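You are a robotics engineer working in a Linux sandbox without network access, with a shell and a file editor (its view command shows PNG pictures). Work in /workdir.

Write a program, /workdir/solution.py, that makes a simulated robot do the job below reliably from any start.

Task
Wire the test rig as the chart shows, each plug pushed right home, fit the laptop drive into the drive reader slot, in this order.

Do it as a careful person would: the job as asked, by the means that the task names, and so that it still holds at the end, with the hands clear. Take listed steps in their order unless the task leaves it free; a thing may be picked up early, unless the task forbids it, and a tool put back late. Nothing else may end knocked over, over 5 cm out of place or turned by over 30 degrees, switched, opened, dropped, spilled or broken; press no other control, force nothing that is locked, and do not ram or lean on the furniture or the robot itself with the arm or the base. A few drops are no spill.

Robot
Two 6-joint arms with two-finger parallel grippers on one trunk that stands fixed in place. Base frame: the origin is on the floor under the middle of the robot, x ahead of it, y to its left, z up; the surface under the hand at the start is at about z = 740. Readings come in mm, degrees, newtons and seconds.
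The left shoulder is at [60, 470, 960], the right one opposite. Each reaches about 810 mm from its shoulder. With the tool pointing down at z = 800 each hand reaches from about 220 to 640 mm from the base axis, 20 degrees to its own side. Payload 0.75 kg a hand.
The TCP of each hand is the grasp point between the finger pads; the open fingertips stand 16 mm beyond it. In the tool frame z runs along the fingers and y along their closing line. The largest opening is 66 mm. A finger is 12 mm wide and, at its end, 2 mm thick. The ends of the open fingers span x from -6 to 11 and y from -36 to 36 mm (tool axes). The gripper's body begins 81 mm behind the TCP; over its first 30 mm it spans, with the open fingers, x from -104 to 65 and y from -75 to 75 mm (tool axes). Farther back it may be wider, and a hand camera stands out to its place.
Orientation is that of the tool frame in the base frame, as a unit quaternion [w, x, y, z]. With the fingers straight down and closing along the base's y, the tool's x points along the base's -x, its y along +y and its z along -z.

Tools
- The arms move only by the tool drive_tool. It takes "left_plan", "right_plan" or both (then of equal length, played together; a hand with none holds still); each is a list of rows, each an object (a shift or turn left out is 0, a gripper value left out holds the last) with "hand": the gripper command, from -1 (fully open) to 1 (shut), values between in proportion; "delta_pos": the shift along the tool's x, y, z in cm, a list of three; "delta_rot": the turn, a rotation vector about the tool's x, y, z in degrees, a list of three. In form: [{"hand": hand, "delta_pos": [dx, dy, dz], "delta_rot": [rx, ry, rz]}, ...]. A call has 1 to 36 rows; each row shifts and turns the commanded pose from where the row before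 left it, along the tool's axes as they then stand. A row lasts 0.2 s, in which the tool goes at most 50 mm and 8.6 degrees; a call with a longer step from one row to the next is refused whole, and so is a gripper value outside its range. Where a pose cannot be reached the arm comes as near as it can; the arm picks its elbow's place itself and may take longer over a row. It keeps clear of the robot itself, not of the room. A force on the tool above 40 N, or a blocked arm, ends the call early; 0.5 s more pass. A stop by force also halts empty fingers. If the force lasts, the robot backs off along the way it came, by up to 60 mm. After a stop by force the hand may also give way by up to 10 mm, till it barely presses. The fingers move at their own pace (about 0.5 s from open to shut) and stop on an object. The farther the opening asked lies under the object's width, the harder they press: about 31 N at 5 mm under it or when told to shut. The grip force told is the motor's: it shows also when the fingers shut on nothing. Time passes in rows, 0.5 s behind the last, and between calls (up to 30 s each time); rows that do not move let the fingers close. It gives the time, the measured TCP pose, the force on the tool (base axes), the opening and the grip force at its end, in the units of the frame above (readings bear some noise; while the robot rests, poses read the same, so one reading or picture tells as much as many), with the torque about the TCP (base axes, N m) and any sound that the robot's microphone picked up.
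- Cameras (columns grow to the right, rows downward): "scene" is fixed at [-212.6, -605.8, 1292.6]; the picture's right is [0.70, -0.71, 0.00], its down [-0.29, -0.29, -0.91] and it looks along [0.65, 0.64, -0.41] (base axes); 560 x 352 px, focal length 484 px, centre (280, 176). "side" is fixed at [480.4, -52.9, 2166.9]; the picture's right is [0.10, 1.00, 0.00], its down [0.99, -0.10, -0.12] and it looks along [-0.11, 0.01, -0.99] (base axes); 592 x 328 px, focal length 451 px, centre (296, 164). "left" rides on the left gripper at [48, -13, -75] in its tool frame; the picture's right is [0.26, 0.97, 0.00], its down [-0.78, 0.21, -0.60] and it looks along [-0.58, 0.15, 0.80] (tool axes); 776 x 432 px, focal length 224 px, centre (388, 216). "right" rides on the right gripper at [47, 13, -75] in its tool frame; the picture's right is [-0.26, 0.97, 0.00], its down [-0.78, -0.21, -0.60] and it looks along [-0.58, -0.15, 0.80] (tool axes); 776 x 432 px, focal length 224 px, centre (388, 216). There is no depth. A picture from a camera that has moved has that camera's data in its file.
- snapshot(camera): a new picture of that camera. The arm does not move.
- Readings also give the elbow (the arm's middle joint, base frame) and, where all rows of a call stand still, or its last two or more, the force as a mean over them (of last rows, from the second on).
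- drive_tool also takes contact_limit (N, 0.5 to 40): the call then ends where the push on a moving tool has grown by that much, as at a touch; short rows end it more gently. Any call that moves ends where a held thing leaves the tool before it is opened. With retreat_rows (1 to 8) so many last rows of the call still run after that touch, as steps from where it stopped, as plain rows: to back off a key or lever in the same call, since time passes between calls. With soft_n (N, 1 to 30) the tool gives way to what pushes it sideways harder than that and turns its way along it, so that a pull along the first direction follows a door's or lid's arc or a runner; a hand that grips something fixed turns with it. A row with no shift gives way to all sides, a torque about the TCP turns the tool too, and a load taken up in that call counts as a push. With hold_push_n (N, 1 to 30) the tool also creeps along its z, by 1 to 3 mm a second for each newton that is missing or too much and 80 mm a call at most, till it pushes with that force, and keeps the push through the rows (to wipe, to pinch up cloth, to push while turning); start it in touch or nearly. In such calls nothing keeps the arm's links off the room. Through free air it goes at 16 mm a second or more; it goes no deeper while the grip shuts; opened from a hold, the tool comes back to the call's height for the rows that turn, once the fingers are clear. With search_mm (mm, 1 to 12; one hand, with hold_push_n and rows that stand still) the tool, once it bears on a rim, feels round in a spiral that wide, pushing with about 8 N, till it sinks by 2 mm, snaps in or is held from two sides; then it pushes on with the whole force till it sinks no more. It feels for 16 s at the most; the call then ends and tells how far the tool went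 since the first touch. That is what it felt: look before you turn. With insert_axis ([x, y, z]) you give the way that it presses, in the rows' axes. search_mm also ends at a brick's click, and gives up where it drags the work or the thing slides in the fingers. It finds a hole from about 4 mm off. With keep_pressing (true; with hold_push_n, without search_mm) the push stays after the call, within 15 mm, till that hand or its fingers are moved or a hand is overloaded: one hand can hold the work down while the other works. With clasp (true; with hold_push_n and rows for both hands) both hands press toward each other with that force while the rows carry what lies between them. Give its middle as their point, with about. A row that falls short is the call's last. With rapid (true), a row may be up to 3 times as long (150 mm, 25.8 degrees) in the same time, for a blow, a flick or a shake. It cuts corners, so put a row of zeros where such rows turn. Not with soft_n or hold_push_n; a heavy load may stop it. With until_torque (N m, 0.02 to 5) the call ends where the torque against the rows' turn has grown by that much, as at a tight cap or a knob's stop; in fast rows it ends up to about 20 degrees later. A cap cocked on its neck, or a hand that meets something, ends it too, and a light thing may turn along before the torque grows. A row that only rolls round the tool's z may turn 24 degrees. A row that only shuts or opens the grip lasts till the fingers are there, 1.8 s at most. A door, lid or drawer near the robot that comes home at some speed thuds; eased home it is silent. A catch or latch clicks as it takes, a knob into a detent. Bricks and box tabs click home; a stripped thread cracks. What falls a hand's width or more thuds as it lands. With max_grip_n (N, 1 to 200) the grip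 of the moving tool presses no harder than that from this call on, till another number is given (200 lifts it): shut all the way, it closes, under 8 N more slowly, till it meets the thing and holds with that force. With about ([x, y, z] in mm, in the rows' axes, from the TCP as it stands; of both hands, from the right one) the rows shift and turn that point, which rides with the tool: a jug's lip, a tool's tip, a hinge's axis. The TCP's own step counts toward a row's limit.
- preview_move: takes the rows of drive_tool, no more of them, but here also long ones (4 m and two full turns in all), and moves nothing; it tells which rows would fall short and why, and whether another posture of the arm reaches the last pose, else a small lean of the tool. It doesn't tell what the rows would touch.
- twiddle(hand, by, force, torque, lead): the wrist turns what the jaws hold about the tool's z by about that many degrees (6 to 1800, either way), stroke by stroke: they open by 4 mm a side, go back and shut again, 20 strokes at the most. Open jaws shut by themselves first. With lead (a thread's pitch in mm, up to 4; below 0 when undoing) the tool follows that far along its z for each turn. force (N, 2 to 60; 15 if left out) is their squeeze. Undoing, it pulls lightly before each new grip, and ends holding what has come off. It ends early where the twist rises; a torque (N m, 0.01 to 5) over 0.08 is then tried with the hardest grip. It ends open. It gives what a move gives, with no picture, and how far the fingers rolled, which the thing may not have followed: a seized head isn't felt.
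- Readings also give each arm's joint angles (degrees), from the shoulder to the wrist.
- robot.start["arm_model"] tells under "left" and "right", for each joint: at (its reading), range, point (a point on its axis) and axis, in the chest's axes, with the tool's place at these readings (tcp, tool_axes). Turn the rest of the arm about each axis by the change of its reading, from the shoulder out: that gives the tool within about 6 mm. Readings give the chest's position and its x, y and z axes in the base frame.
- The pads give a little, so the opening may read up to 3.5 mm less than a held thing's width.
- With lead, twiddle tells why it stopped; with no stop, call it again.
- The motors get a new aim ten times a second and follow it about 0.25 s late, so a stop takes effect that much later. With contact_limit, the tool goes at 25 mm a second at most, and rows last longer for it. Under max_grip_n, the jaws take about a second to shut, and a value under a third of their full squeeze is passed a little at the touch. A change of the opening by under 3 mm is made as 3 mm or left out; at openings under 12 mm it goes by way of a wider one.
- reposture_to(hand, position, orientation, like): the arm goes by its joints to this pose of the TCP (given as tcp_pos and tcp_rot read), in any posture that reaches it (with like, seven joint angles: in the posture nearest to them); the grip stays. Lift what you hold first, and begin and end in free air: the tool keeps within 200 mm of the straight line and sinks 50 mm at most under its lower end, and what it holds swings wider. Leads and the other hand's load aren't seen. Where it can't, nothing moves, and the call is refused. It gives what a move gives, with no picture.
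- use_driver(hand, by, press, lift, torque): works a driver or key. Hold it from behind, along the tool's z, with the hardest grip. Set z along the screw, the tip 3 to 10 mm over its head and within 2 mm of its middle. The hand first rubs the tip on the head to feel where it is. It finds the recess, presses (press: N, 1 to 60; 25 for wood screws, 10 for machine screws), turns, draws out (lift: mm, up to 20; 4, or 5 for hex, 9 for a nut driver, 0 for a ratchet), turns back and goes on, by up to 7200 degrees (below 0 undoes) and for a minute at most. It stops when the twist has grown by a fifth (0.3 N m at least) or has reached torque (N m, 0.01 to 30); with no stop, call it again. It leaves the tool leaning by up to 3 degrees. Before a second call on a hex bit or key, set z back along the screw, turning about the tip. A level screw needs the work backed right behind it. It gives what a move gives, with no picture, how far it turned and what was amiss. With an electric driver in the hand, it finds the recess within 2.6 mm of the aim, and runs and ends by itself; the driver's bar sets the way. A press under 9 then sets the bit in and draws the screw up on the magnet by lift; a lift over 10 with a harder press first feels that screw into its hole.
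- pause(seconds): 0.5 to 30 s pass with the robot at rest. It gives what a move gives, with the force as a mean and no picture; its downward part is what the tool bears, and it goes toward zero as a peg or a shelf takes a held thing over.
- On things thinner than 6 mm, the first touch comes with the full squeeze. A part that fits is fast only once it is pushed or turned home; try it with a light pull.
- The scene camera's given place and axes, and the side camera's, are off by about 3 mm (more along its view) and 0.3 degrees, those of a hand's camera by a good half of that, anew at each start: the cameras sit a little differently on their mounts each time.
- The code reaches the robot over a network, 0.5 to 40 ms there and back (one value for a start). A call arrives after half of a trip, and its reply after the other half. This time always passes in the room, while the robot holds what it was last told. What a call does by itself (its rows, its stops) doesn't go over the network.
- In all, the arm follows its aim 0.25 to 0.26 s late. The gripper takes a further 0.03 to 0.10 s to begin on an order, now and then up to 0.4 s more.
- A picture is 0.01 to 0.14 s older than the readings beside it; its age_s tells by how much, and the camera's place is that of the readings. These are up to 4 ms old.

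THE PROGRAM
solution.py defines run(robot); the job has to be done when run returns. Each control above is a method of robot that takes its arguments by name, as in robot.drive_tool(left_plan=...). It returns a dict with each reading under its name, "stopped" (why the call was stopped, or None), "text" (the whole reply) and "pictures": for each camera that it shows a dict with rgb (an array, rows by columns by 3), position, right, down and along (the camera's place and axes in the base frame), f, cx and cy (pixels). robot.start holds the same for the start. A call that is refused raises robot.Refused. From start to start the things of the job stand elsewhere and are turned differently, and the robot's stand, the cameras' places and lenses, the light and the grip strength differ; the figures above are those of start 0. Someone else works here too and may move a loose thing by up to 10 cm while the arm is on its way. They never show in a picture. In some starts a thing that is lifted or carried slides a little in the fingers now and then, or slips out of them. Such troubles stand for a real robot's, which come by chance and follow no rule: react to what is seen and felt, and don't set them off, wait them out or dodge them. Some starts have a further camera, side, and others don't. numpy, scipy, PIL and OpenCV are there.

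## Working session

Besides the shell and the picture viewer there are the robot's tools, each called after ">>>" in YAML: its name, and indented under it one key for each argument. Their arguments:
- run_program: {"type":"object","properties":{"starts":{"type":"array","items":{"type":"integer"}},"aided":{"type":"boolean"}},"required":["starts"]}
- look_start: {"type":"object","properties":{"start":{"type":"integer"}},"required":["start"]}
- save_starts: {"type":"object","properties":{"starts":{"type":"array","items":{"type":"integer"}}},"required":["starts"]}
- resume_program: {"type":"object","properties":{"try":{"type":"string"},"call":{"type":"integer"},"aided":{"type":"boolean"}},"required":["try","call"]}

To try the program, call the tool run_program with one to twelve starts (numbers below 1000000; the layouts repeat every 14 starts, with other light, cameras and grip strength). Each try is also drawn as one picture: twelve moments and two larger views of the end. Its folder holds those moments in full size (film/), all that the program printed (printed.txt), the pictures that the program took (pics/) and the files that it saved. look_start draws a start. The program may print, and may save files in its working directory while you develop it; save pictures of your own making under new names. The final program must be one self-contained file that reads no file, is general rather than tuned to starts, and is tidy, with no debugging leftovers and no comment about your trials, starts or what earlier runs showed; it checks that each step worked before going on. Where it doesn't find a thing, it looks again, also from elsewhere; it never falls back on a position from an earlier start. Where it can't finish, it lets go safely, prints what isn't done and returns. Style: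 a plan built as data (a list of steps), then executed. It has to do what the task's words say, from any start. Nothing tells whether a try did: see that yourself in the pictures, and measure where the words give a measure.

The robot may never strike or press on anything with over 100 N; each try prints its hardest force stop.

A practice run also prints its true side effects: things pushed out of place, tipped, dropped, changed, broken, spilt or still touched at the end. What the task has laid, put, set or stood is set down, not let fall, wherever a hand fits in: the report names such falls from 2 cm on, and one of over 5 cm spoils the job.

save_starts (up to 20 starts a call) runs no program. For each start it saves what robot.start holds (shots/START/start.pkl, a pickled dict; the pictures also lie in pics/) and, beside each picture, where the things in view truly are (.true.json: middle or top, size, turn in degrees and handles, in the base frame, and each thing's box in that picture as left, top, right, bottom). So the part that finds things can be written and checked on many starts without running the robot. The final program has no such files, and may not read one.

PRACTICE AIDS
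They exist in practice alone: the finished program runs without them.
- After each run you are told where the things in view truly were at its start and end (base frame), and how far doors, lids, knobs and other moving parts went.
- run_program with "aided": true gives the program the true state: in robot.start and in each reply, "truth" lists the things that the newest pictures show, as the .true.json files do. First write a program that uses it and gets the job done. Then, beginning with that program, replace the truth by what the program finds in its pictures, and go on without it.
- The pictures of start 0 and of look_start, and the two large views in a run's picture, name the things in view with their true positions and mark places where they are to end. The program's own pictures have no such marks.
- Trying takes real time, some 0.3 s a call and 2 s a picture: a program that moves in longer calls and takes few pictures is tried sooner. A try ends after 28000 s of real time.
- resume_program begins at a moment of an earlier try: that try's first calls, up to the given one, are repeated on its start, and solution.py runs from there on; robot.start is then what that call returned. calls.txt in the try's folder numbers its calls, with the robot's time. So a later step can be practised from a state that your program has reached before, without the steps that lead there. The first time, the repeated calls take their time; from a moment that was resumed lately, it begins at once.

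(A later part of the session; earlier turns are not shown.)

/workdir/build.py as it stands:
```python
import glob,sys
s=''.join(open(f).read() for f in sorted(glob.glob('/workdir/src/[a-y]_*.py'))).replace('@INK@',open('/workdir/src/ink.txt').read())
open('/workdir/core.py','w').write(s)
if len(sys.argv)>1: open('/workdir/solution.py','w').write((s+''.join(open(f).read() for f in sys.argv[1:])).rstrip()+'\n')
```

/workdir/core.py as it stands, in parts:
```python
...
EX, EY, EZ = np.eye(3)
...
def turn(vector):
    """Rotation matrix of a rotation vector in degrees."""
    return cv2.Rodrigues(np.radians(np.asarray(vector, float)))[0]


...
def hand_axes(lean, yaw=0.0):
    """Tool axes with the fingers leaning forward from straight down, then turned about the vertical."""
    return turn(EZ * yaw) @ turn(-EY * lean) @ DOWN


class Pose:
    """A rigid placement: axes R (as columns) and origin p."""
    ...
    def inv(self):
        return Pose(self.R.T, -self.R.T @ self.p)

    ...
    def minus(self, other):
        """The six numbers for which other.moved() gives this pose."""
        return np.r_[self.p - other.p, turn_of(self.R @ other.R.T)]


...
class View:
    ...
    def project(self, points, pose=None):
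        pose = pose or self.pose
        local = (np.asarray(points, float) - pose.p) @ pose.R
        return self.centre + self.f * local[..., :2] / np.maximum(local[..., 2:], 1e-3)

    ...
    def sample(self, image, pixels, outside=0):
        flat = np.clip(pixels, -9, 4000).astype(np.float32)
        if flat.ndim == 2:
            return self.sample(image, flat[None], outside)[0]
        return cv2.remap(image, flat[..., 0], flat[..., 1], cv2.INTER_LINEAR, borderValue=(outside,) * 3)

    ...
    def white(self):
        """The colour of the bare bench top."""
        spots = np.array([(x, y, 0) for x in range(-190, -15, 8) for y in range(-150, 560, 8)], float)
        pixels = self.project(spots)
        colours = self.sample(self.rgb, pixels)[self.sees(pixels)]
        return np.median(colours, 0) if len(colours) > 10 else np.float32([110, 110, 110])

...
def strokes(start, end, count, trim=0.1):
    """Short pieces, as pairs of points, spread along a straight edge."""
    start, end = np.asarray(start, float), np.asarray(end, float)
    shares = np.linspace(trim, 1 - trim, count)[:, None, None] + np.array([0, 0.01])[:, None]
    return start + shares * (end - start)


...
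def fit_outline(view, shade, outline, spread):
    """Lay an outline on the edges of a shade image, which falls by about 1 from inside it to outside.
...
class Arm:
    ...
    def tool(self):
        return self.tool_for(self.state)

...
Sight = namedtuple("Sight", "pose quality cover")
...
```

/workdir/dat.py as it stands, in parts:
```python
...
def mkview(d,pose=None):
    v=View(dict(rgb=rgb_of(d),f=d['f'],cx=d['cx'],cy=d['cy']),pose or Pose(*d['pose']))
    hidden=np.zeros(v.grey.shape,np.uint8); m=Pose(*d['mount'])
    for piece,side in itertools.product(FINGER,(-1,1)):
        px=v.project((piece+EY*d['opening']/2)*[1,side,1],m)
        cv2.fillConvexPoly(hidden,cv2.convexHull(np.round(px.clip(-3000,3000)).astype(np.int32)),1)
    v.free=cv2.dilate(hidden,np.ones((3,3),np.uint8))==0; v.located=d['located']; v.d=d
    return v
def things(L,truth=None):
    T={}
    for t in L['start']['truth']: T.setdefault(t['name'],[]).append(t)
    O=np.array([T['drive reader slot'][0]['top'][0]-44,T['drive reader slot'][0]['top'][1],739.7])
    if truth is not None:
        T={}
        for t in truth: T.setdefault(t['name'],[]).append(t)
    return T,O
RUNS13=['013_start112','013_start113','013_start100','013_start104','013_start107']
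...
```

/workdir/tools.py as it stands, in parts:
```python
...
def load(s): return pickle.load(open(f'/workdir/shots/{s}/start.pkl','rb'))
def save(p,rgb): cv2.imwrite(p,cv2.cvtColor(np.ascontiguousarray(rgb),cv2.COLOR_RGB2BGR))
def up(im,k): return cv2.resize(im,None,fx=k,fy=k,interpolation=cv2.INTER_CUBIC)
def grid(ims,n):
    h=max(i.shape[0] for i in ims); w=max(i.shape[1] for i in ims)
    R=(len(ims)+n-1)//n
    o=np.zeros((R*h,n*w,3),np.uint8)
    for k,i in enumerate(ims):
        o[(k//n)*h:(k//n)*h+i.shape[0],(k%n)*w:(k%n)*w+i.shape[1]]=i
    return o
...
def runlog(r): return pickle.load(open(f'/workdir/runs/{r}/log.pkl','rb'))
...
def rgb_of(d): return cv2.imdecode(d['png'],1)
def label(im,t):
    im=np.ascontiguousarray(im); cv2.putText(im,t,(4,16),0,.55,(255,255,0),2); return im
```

View /workdir/tmp/f.png

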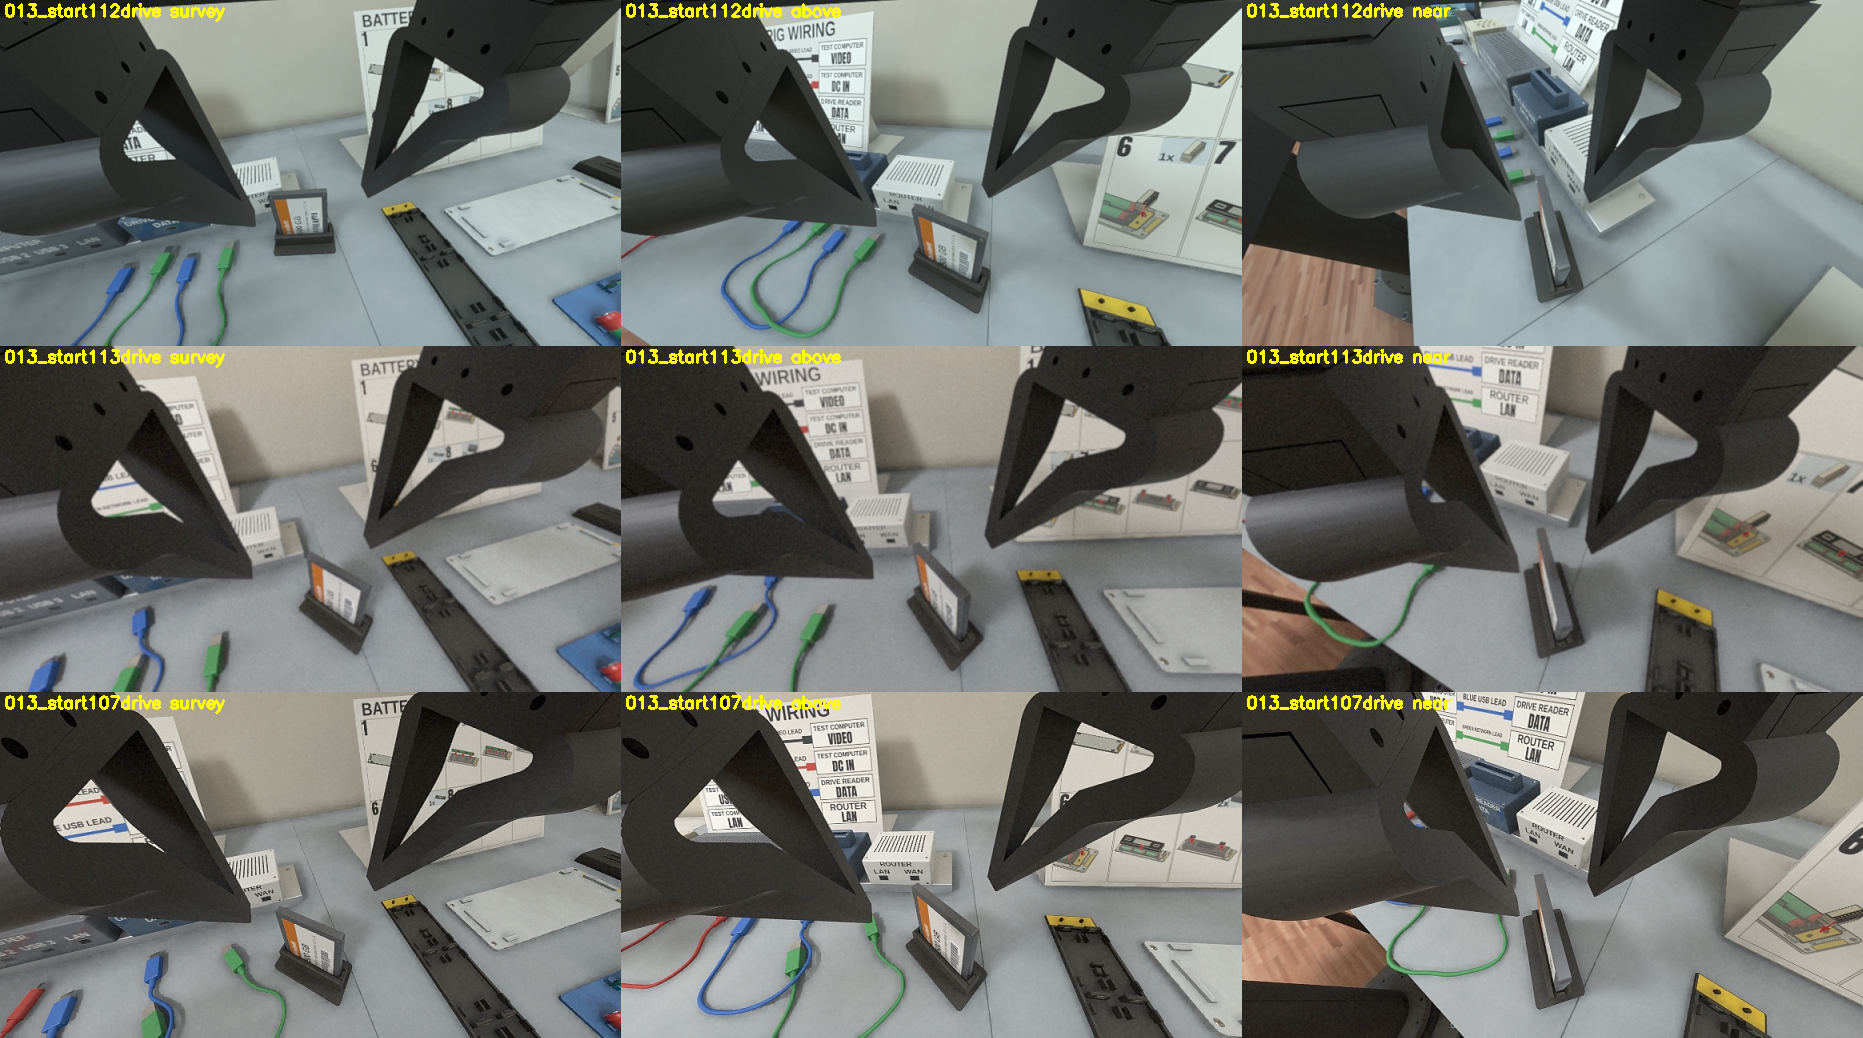

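```bash
cd /workdir && for r in 013_start112 013_start113 013_start107; do cat runs/$r/printed.txt | cut -c1-200; done; python - <<'E'
from tools import *
ims=[]
for r in ['013_start112','013_start113']:
    L=runlog(r)
    for v in L['views']:
        if v['tag'] in('drive gripped','drive over','drive close'):
            ims.append(label(up((255*(rgb_of(v)[::-1,::-1][130:430,220:560]/255.)**.75).astype('u1'),1.8),r+v['tag']))
save('tmp/f.png',grid(ims,3))
E
```

```text
True True grip 6.0
NL drive lifted; NL drive over; NL drive close; [-0.5, -0.9, 4.6] [0.6, -0.5, -0.6]
[0.5, 0.8, 1.1] [11.0, 4.0, 12.0] []
[1.3, 0.8, 0.9] [8.0, 4.0, 15.0] []
push [3.0, 1.6, 0.6] [8.0, 4.0, 21.0] []
NL drive in; 
True True grip 5.9
NL drive gripped; NL drive lifted; NL drive over; NL drive close; [0.6, -0.6, 4.7] [0.5, -0.7, -0.2]
[0.4, 1.1, 2.2] [-16.0, -6.0, 1.0] []
[2.2, 1.1, 1.9] [9.0, 4.0, 16.0] []
push [4.0, 1.6, 1.8] [5.0, 3.0, 21.0] []
NL drive in; 
True the left arm cannot reach there
True grip 5.9
NL drive gripped; NL drive lifted; NL drive over; NL drive close; [-0.8, 12.1, 14.5] [-2.3, 2.4, -1.8]
[-1.5, 15.6, 11.6] [-8.0, -4.0, -2.0] ['stops so far: 2, the hardest at 40 N', 'stopped in row 12 (right hand): the force on the tool passed its limit at 40 N (the readings are from after the stop); t
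push [1.1, 24.0, 6.4] [2.0, 5.0, 14.0] ['stops so far: 2, the hardest at 40 N']
NL drive in; 
```

View /workdir/tmp/f.png

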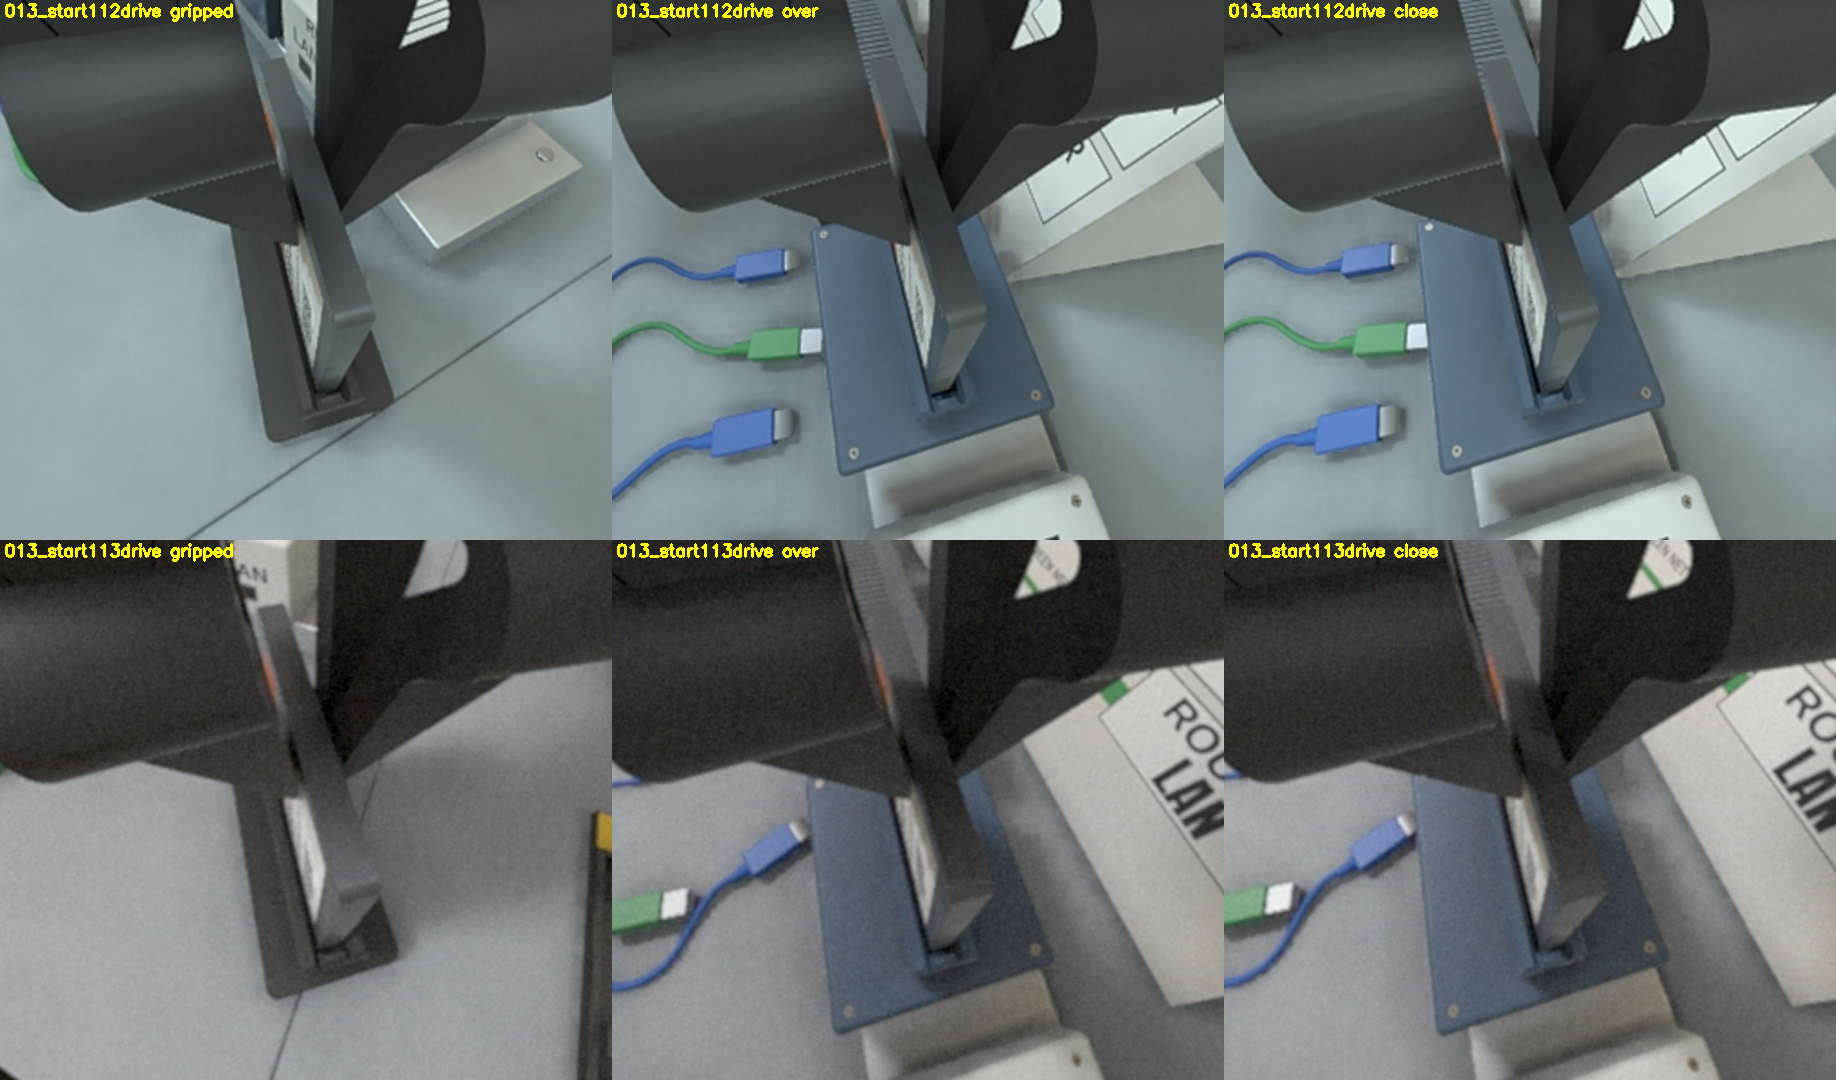

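```bash
cd /workdir && python - <<'E'
import json,glob
for s in (0,1,7):
    seen=set()
    for f in glob.glob(f'shots/{s}/pics/*.true.json'):
        J=json.load(open(f)); J=J if isinstance(J,list) else J.get('things',J)
        for t in J:
            if ('drive' in t['name'] or 'goal' in t['name']) and t['name'] not in seen:
                seen.add(t['name']); print(s,{k:v for k,v in t.items() if k!='box'})
E
```

```text
0 {'name': 'laptop drive', 'centre': [448.0, -382.0, 795.0], 'size': [70.0, 7.0, 100.0], 'yaw': -103.0, 'tilt': 0, 'foot_top_z': [745.0, 845.0]}
0 {'name': 'drive reader slot', 'top': [541.0, -195.0, 811.0], 'size': [73.0, 10.0], 'yaw': -90.0}
0 {'name': 'drive holder', 'centre': [448.0, -382.0, 753.0], 'size': [90.0, 48.0, 27.0], 'yaw': -103.0, 'tilt': 0, 'foot_top_z': [740.0, 767.0]}
1 {'name': 'laptop drive', 'centre': [401.0, -512.0, 795.0], 'size': [70.0, 7.0, 100.0], 'yaw': -142.0, 'tilt': 0, 'foot_top_z': [745.0, 845.0]}
1 {'name': 'drive reader slot', 'top': [542.0, -295.0, 811.0], 'size': [73.0, 10.0], 'yaw': -90.0}
1 {'name': 'drive holder', 'centre': [401.0, -512.0, 753.0], 'size': [90.0, 48.0, 27.0], 'yaw': -142.0, 'tilt': 0, 'foot_top_z': [740.0, 767.0]}
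7 {'name': 'laptop drive', 'centre': [430.0, -404.0, 795.0], 'size': [70.0, 7.0, 100.0], 'yaw': -162.0, 'tilt': 0, 'foot_top_z': [745.0, 845.0]}
7 {'name': 'drive reader slot', 'top': [542.0, -195.0, 811.0], 'size': [73.0, 10.0], 'yaw': -90.0}
7 {'name': 'drive holder', 'centre': [430.0, -404.0, 753.0], 'size': [90.0, 48.0, 27.0], 'yaw': -162.0, 'tilt': 0, 'foot_top_z': [740.0, 767.0]}
```

```bash
cd /workdir && cat > src/e_drive.py <<'E'
# ---------------------------------------------------------------------------------------------- the drive

# The drive's frame lies in its middle, with z up and the label facing -x.
DRIVE_SIZE = np.array([7.0, 70.0, 100.0])
DRIVE_FOOT = np.array([0, 0, -50.0])
LABEL = np.array([(-3.5, 29, -40), (-3.5, 29, 40), (-3.5, -29, 40), (-3.5, -29, -40)])
STANDING_Z = 55.0
SLOT = np.array([44.0, 0.0, 71.0])
SLOT_RIM = 91.0
READER_TOP = np.array([(0.5, 49, 71), (85, 49, 71), (85, -49, 71), (0.5, -49, 71)])


def around(corners, count):
    """Strokes along the sides of a polygon."""
    return np.vstack([strokes(a, b, count) for a, b in zip(corners, np.roll(corners, -1, 0))])


def measure_drive(view, pose, spread, lowest=-50):
    """The drive's pose by the outline of its label, of which all below a level is hidden."""
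    edges = around(LABEL, 20)
    edges = edges[edges[:, 0, 2] > lowest]
    placed = lambda x: pose @ Pose(turn(x[3:]), x[:3])
    fit = fit_outline(view, view.rgb[..., 0] / view.white[0] * 1.3, lambda x: view.project(placed(x)(edges)),
                      np.array(spread, float))
    return Sight(placed(fit.x), np.nansum(fit.found) / max(np.isfinite(fit.found).sum(), 0.5 * len(edges)), fit.cover)


def find_drive(view, level, xs, ys, yaws):
    """The upright drive, sought at these places by its label's orange stripe, or None."""
    light = cv2.GaussianBlur(view.rgb / view.white, (0, 0), 1.0)
    red, green, blue = np.moveaxis(light, 2, 0)
    orange = np.clip((red - blue) / red.clip(0.3) / 0.5, 0, 1) * (np.abs(green / red.clip(0.3) - 0.55) < 0.2)
    paper = np.clip(light.min(2) / 0.8, 0, 1)
    probes = [(orange, 1.0, (18, 25), (-10, 5, 20, 35)), (orange, -1.0, (9, 34), (-10, 5, 20, 35)),
              (paper, 0.7, (-25, -10, 8), (-10, 20, 36)), (paper, -0.7, (-25, -10, 5, 20), (45,)),
              (paper, -0.3, (-32,), (0, 20, 40))]
    places = np.stack(np.meshgrid(xs, ys, [level]), -1).reshape(-1, 1, 3)
    scores = np.zeros((len(yaws), len(places)))
    for score, yaw in zip(scores, yaws):
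        for image, weight, across, up in probes:
            points = np.array(list(itertools.product([-3.5], across, up))) @ turn(EZ * yaw).T
            score += weight * view.sample(np.float32(image * view.free), view.project(places + points)).mean(1)
    way, place = np.unravel_index(np.argmax(scores), scores.shape)
    sight = measure_drive(view, Pose(turn(EZ * yaws[way]), places[place, 0]), (4, 4, 0.5, 0.7, 0.7, 8), -15)
    return sight if scores[way, place] > 0.8 and sight.quality > 0.7 else None


def sight_reader(arm, view):
    """Correct an arm's calibration by the outline of the drive reader's top. Tells whether that was found."""
    edges = around(READER_TOP, 24)
    placed = lambda x: Pose(turn(EZ * x[3]), SLOT + x[:3])(edges - SLOT)
    fit = fit_outline(view, -view.rgb[..., 0] / view.white[0] * 2, lambda x: view.project(placed(x)),
                      np.array([3, 3, 1.5, 1.5]))
    return fit
E
python build.py && cat > an20.py <<'E'
from dat import *
import time
for r in RUNS13:
    L=runlog(r); T,O=things(L); t=T['laptop drive'][0]; D=Pose(turn(EZ*(t['yaw']+90)),np.array(t['centre'])-O)
    for d in L['views']:
        if d['tag'] in('drive survey','drive above','drive near','watch') :
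            v=mkview(d); t0=time.time()
            s=find_drive(v,55,np.arange(-200,0,3.),np.arange(-330,-60,3.),np.arange(-100,41,10))
            print(r,d['tag'],d['located'],None if s is None else (s.pose.minus(D),round(s.quality,2),np.sqrt(np.diag(s.cover))),'%.1fs'%(time.time()-t0))
        if d['tag'] in('drive near','drive down','drive gripped'):
            v=mkview(d); s=measure_drive(v,D,(1.5,1.5,.4,.5,.5,1.5),-15); print('   ',d['tag'],s.pose.minus(D),round(s.quality,2),np.sqrt(np.diag(s.cover)))
E
python an20.py
```

```text
013_start112 watch True (array([-12.92,  33.71,  -0.3 ,  -0.03,   0.1 ,   2.46]), np.float64(1.0), array([1.89, 3.52, 0.5 , 0.64, 0.45, 0.35])) 0.2s
013_start112 drive survey True (array([ 1.23, -0.41, -0.77, -0.17, -0.35, -0.59]), np.float64(1.0), array([0.45, 0.11, 0.4 , 0.31, 0.58, 0.56])) 0.2s
013_start112 drive above True (array([ 0.32,  0.32, -0.71, -0.06, -0.32, -0.53]), np.float64(1.0), array([0.36, 0.15, 0.4 , 0.3 , 0.49, 0.32])) 0.2s
013_start112 drive near True None 0.2s
    drive near [-0.48  0.78 -0.02 -0.17 -0.53 -0.87] 0.81 [0.16 0.62 0.4  0.47 0.22 0.18]
    drive down [-0.52  1.13 -0.11 -0.14 -0.79 -1.25] 0.83 [0.14 0.64 0.4  0.47 0.18 0.14]
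    drive gripped [ 0.67  1.11  0.03  0.3   0.57 -0.36] 0.71 [0.48 0.61 0.4  0.45 0.26 1.18]
013_start113 watch True (array([-9.32, 49.19, -0.3 ,  0.01, -0.  ,  9.88]), np.float64(1.0), array([3.06, 2.56, 0.5 , 0.51, 0.58, 0.61])) 0.2s
013_start113 drive survey True (array([ 0.87, -0.91, -0.33,  0.12, -0.07, -0.34]), np.float64(1.0), array([0.41, 0.2 , 0.43, 0.34, 0.53, 0.34])) 0.2s
013_start113 drive above True (array([ 1.15, -0.19, -0.16, -0.04, -0.3 , -0.27]), np.float64(1.0), array([0.37, 0.46, 0.46, 0.5 , 0.44, 0.23])) 0.2s
013_start113 drive near True None 0.2s
    drive near [ 0.16 -0.14  0.03 -0.16  0.13 -0.66] 0.83 [0.17 0.42 0.4  0.43 0.23 0.19]
    drive down [-0.46 -0.58 -0.02 -0.02 -0.12 -1.21] 0.75 [0.17 0.5  0.4  0.46 0.23 0.17]
    drive gripped [ 0.97 -0.36  0.01  0.48  0.17  0.18] 0.75 [0.41 0.53 0.4  0.44 0.27 0.99]
013_start100 watch True None 0.2s
013_start100 drive survey True (array([ 2.48, -1.27, -1.3 ,  0.05, -1.04,  0.05]), np.float64(1.0), array([0.42, 0.1 , 0.39, 0.32, 0.56, 0.56])) 0.2s
013_start100 drive above True (array([ 1.4 , -0.42, -1.26,  0.13, -0.95, -0.38]), np.float64(1.0), array([0.28, 0.09, 0.39, 0.26, 0.44, 0.33])) 0.2s
013_start100 drive near True None 0.2s
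    drive near [-0.81 -0.34  0.01 -0.07  0.14 -0.3 ] 0.9 [0.17 0.45 0.4  0.44 0.25 0.18]
    drive down [-0.94  0.05  0.1  -0.03  0.04 -0.06] 0.85 [0.15 0.45 0.4  0.45 0.21 0.15]
    drive gripped [ 0.59  0.74  0.02  0.39  0.87 -0.07] 0.75 [0.41 0.52 0.4  0.43 0.28 1.  ]
013_start104 watch True (array([-5.83, 13.72, -0.3 ,  0.01, -0.09,  2.5 ]), np.float64(1.0), array([2.37, 3.22, 0.5 , 0.6 , 0.49, 0.41])) 0.2s
013_start104 drive survey True (array([ 0.16, -0.2 , -0.61, -0.16, -0.14,  0.08]), np.float64(1.0), array([0.46, 0.18, 0.41, 0.34, 0.56, 0.43])) 0.2s
013_start104 drive above True (array([-0.44,  0.17, -0.53, -0.05, -0.14,  0.08]), np.float64(1.0), array([0.35, 0.19, 0.4 , 0.32, 0.47, 0.3 ])) 0.2s
013_start104 drive near True None 0.2s
    drive near [-1.54  0.51  0.03 -0.11  0.17  0.23] 0.92 [0.17 0.41 0.4  0.43 0.25 0.17]
    drive down [-0.72  0.5  -0.13 -0.04 -0.77 -0.95] 0.75 [0.14 0.49 0.4  0.45 0.19 0.16]
    drive gripped [0.54 0.48 0.01 0.63 0.57 0.3 ] 0.79 [0.38 0.48 0.4  0.43 0.29 0.91]
013_start107 watch True (array([  2.74, -24.44,  -2.15,  -0.71,  -0.34,  -2.66]), np.float64(1.0), array([2.12, 1.15, 0.41, 0.38, 0.58, 0.5 ])) 0.2s
013_start107 drive survey True (array([-1.42, -1.14, -0.82, -0.18, -0.47, -0.94]), np.float64(1.0), array([0.39, 0.23, 0.44, 0.38, 0.49, 0.3 ])) 0.2s
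013_start107 drive above True (array([-1.48, -0.66, -0.54, -0.14, -0.08, -0.77]), np.float64(1.0), array([0.39, 0.36, 0.44, 0.43, 0.46, 0.26])) 0.2s
013_start107 drive near True None 0.2s
    drive near [-2.38 -0.68 -0.01 -0.22 -0.23 -0.79] 0.81 [0.16 0.48 0.4  0.45 0.23 0.17]
    drive down [-2.58 -0.76 -0.02 -0.09 -0.22 -1.14] 0.65 [0.17 0.44 0.4  0.45 0.23 0.17]
    drive gripped [-0.75 -0.73 -0.01  0.9   0.1   0.01] 0.75 [0.42 0.43 0.4  0.4  0.32 0.98]
```

```bash
cd /workdir && cat > an21.py <<'E'
from dat import *
ims=[]
for r in RUNS13:
    L=runlog(r); hold=Pose(hand_axes(0,90),[0,0,40])
    for d in L['views']:
        if d['tag'] in('drive gripped','drive lifted','drive over','drive close','drive in'):
            v=mkview(d); tool=Pose(*d['tool']); D=tool@hold.inv
            s=measure_drive(v,D,(.3,2,2,2,.5,.5),-15 if 'gripped' in d['tag'] else -50); print(r,d['tag'],(D.inv@s.pose).minus(Pose()),round(s.quality,2),np.sqrt(np.diag(s.cover)),'foot',D.inv(s.pose(DRIVE_FOOT))-DRIVE_FOOT)
            if d['tag'] in('drive over','drive close','drive in'):
                f=sight_reader(None,v); print('      reader',f.x,np.sqrt(np.diag(f.cover)),[ (int(np.nansum(a)),int(np.isfinite(a).sum())) for a in f.found.reshape(4,-1)])
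            if d['tag']=='drive over':
                k=3; im=up((255*(v.rgb/255.)**.75).astype('u1')[0:220,260:520],k)
                P=np.vstack([s.pose(around(LABEL,20)[:,0]),Pose(turn(EZ*f.x[3]),SLOT+f.x[:3])(around(READER_TOP,24)-SLOT)[:,0]])
                for p in v.project(P): cv2.circle(im,tuple(np.round((p-[260,0]+.5)*k-.5).astype(int)),1,(255,255,0),-1)
                ims.append(im[::-1,::-1])
save('tmp/f.png',grid(ims[:4],2))
E
python an21.py
```

```text
013_start112 drive gripped [-0.    1.04  0.28  0.19  0.13 -0.04] 0.71 [0.25 0.66 1.77 0.81 0.34 0.46] foot [-0.11  1.21  0.28]
013_start112 drive lifted [-0.14  0.45 -0.13 -0.55  0.39 -0.19] 0.98 [0.16 0.42 1.68 0.4  0.11 0.28] foot [-0.49 -0.03 -0.12]
013_start112 drive over [-0.01  0.42  0.24 -0.61  0.16 -0.2 ] 0.98 [0.16 0.43 1.67 0.43 0.11 0.26] foot [-0.15 -0.11  0.24]
      reader [ 0.46 -0.97 -1.24 -0.01] [0.05 0.04 0.22 0.09] [(0, 3), (22, 22), (24, 24), (22, 24)]
013_start112 drive close [-0.09  0.39 -0.   -0.61  0.3  -0.18] 0.98 [0.16 0.42 1.67 0.41 0.11 0.26] foot [-0.35 -0.13  0.  ]
      reader [ 0.18 -0.82 -1.11  0.03] [0.05 0.04 0.2  0.09] [(0, 2), (20, 21), (24, 24), (21, 24)]
013_start112 drive in [0.09 3.01 1.28 2.63 0.57 0.07] 0.8 [0.17 0.45 1.66 0.33 0.14 0.37] foot [-0.4   5.31  1.34]
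      reader [ 0.49 -0.65 -1.77  0.04] [0.05 0.04 0.19 0.09] [(0, 3), (21, 21), (24, 24), (21, 24)]
013_start113 drive gripped [ 0.02 -0.19  0.04 -0.15  0.    0.04] 0.75 [0.25 0.59 1.8  0.74 0.34 0.45] foot [ 0.01 -0.32  0.04]
013_start113 drive lifted [-0.04 -0.63 -0.03 -0.56  0.21 -0.35] 0.93 [0.15 0.36 1.73 0.39 0.1  0.27] foot [-0.22 -1.11 -0.03]
013_start113 drive over [-0.09 -0.46 -0.22 -0.51  0.19 -0.13] 0.95 [0.15 0.36 1.73 0.37 0.11 0.26] foot [-0.25 -0.91 -0.21]
      reader [ 0.85 -1.01 -1.18  0.14] [0.06 0.04 0.25 0.1 ] [(0, 2), (17, 21), (24, 24), (20, 24)]
013_start113 drive close [-0.29 -0.32 -0.53 -0.38  0.73 -0.23] 0.95 [0.15 0.34 1.73 0.34 0.11 0.25] foot [-0.93 -0.66 -0.53]
      reader [ 0.61 -0.9  -1.19  0.09] [0.06 0.04 0.23 0.09] [(0, 3), (20, 20), (24, 24), (21, 24)]
013_start113 drive in [-0.12  1.8   0.42  2.2   0.92  0.23] 0.76 [0.16 0.39 1.71 0.28 0.15 0.38] foot [-0.92  3.71  0.46]
      reader [ 1.13 -0.88 -1.57  0.15] [0.05 0.04 0.21 0.09] [(0, 2), (19, 20), (24, 24), (19, 24)]
013_start100 drive gripped [-0.01 -0.09 -0.06  0.93  0.08  0.02] 0.75 [0.25 0.56 1.81 0.69 0.35 0.45] foot [-0.08  0.72 -0.06]
013_start100 drive lifted [-0.34 -0.93 -0.92 -0.44  0.6  -0.11] 0.95 [0.15 0.36 1.74 0.35 0.11 0.28] foot [-0.87 -1.32 -0.92]
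013_start100 drive over [-0.28 -0.98 -0.81 -0.45  0.46 -0.05] 1.0 [0.15 0.35 1.73 0.35 0.11 0.26] foot [-0.69 -1.38 -0.81]
      reader [ 0.41 -0.72 -1.67  0.06] [0.05 0.05 0.22 0.09] [(0, 4), (23, 23), (24, 24), (24, 24)]
013_start100 drive close [-0.25 -0.98 -0.73 -0.39  0.41 -0.13] 1.0 [0.15 0.36 1.73 0.35 0.11 0.26] foot [-0.6  -1.33 -0.72]
      reader [ 0.17 -1.22 -1.75  0.09] [0.05 0.04 0.2  0.08] [(0, 3), (21, 21), (24, 24), (24, 24)]
013_start100 drive in [-0.42  0.93 -0.36  1.48  1.41  0.25] 0.84 [0.16 0.36 1.72 0.27 0.13 0.33] foot [-1.65  2.23 -0.33]
      reader [ 0.32 -0.9  -2.01  0.12] [0.05 0.04 0.18 0.08] [(0, 2), (21, 21), (24, 24), (24, 24)]
013_start104 drive gripped [0.06 0.05 0.41 0.41 0.2  0.13] 0.79 [0.25 0.53 1.72 0.65 0.36 0.44] foot [-0.11  0.41  0.41]
013_start104 drive lifted [-0.05 -0.17  0.09 -0.1   0.4  -0.06] 0.98 [0.17 0.35 1.63 0.31 0.11 0.28] foot [-0.4  -0.26  0.1 ]
013_start104 drive over [-0.07 -0.06  0.01 -0.08  0.41  0.04] 1.0 [0.17 0.35 1.62 0.31 0.11 0.26] foot [-0.43 -0.14  0.02]
      reader [-0.06 -0.99 -1.75  0.09] [0.06 0.04 0.29 0.1 ] [(0, 5), (9, 22), (24, 24), (24, 24)]
013_start104 drive close [-0.03  0.02  0.14  0.03  0.34  0.03] 1.0 [0.17 0.35 1.62 0.31 0.11 0.26] foot [-0.33  0.04  0.14]
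      reader [ 1.02 -0.99  5.35  0.07] [0.06 0.04 0.28 0.09] [(0, 3), (10, 20), (24, 24), (24, 24)]
013_start104 drive in [0.18 1.61 1.45 1.89 0.49 0.21] 0.79 [0.18 0.38 1.61 0.28 0.14 0.34] foot [-0.25  3.26  1.48]
      reader [ 1.21 -1.    4.33  0.05] [0.06 0.04 0.27 0.09] [(0, 2), (11, 20), (24, 24), (24, 24)]
013_start107 drive gripped [ 0.01 -1.18 -0.17  1.3   0.05 -0.  ] 0.75 [0.25 0.44 1.77 0.55 0.36 0.45] foot [-0.03 -0.05 -0.16]
013_start107 drive lifted [-0.21 -1.99 -0.69  0.32  0.54 -0.31] 0.98 [0.16 0.29 1.68 0.25 0.11 0.27] foot [-0.68 -1.71 -0.68]
013_start107 drive over [-0.37 -5.32 -0.5  -6.96  0.83 -0.21] 1.0 [0.16 0.31 1.65 0.39 0.11 0.23] foot [ -1.1  -11.38  -0.13]
      reader [-0.15 -0.73 -1.83  0.01] [0.05 0.04 0.2  0.08] [(0, 8), (24, 24), (24, 24), (24, 24)]
013_start107 drive close [-0.28 -1.7   0.25 -1.88  1.53 -0.06] 0.73 [0.16 0.34 1.64 0.4  0.12 0.26] foot [-1.61 -3.34  0.29]
      reader [-0.15 -0.85 -1.84  0.13] [0.05 0.04 0.19 0.08] [(0, 10), (22, 24), (22, 22), (24, 24)]
013_start107 drive in [ 0.19 -1.12  1.82 -2.6   0.9   0.19] 0.45 [0.18 0.38 1.63 0.46 0.15 0.32] foot [-0.6  -3.39  1.87]
      reader [-0.17 -0.61 -1.94  0.01] [0.04 0.12 0.17 0.12] [(0, 23), (22, 24), (3, 3), (22, 22)]
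```

View /workdir/tmp/f.png

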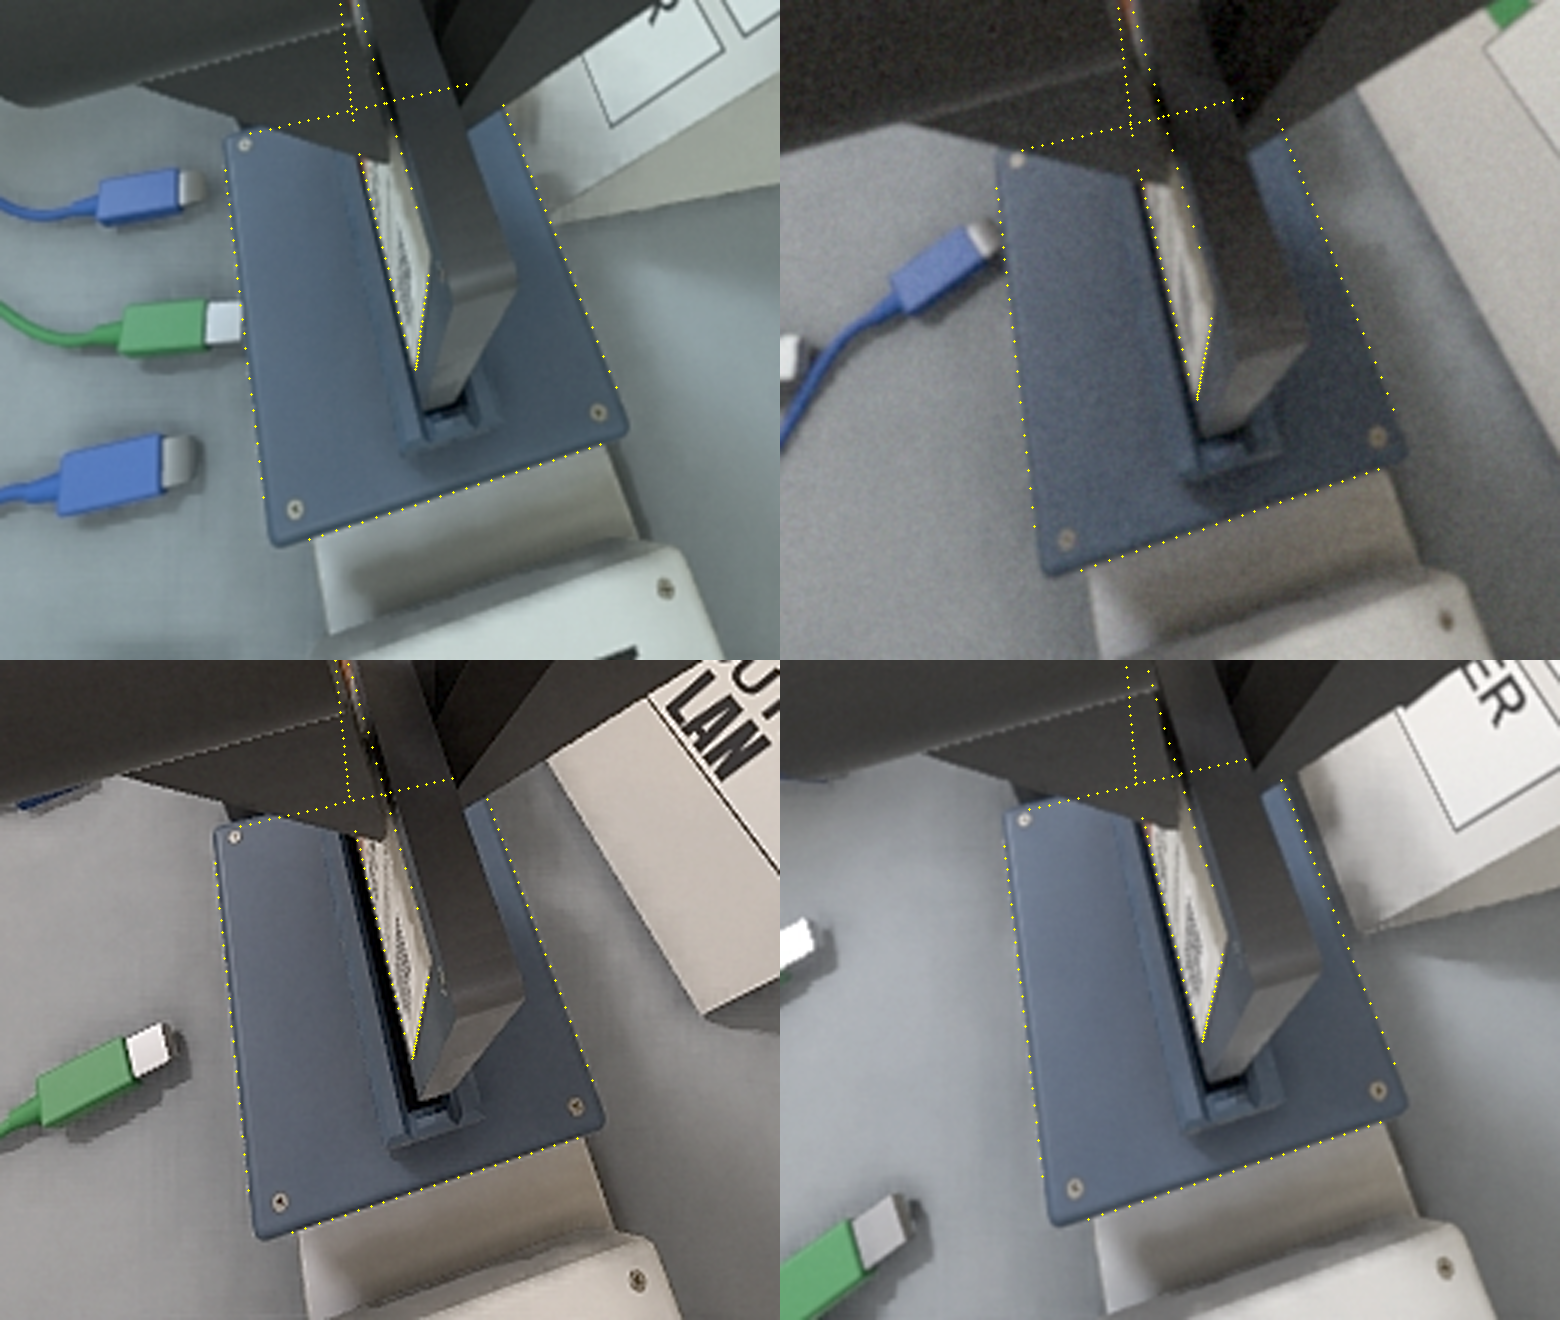

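```bash
cd /workdir && python - <<'E'
from tools import *
L=runlog('016_start0')
for c in L['calls']:
    if 'snap' in c[2]['text'] and c[0]=='drive_tool':
        print(c[2].keys()); print(c[2]['text']); break
print({l for c in L['calls'] for l in c[2]['text'].split('\n') if 'heard' in l})
E
tail -5 runs/016_start0/calls.txt | cut -c1-200
```

```text
dict_keys(['stopped', 'text', 't', 'left_tcp_pos', 'left_tcp_rot', 'left_contact_force', 'left_torque', 'left_opening', 'left_gripper_force', 'left_joint angles', 'left_elbow', 'right_tcp_pos', 'right_tcp_rot', 'right_contact_force', 'right_torque', 'right_opening', 'right_gripper_force', 'right_joint angles', 'right_elbow', "left joints allow a turn about the tool's z of", 'chest position', 'chest axes', 'heard'])
t: 44.3
left_tcp_pos: [481.7, 134.5, 790.1]
left_tcp_rot: [0.216, -0.016, 0.976, -0.011]
left_contact_force: [-20.4, 8.6, -2.1]
left_torque: [-0.21, 0.32, 0.08]
left_opening: 10.6
left_gripper_force: 31.0
left_joint angles: [44.6, 39.4, 0.0, 88.2, -28.3, 37.0, 66.9]
left_elbow: [228.1, 304.1, 1153.9]
right_tcp_pos: [411.8, -305.5, 1058.8]
right_tcp_rot: [-0.005, -0.001, 1.0, -0.002]
right_contact_force: [0.3, 0.6, -0.7]
right_torque: [0.02, 0.02, -0.01]
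right_opening: 65.9
right_gripper_force: 0.1
right_joint angles: [25.0, 6.0, 0.0, 82.7, 0.1, 92.0, 24.9]
right_elbow: [142.0, -432.0, 1252.0]
left joints allow a turn about the tool's z of: [240.0, -110.0]
chest position: [-0.1, 0.1, 960.1]
chest axes: [[1.0, 0.0, 0.0001], [0.0, 1.0, 0.0], [-0.0001, 0.0, 1.0]]
heard: snap
{'heard: snap'}
355 539.8 s drive_tool
356 541.8 s drive_tool
357 544.4 s drive_tool
358 544.4 s snapshot
359 547.0 s drive_tool
```

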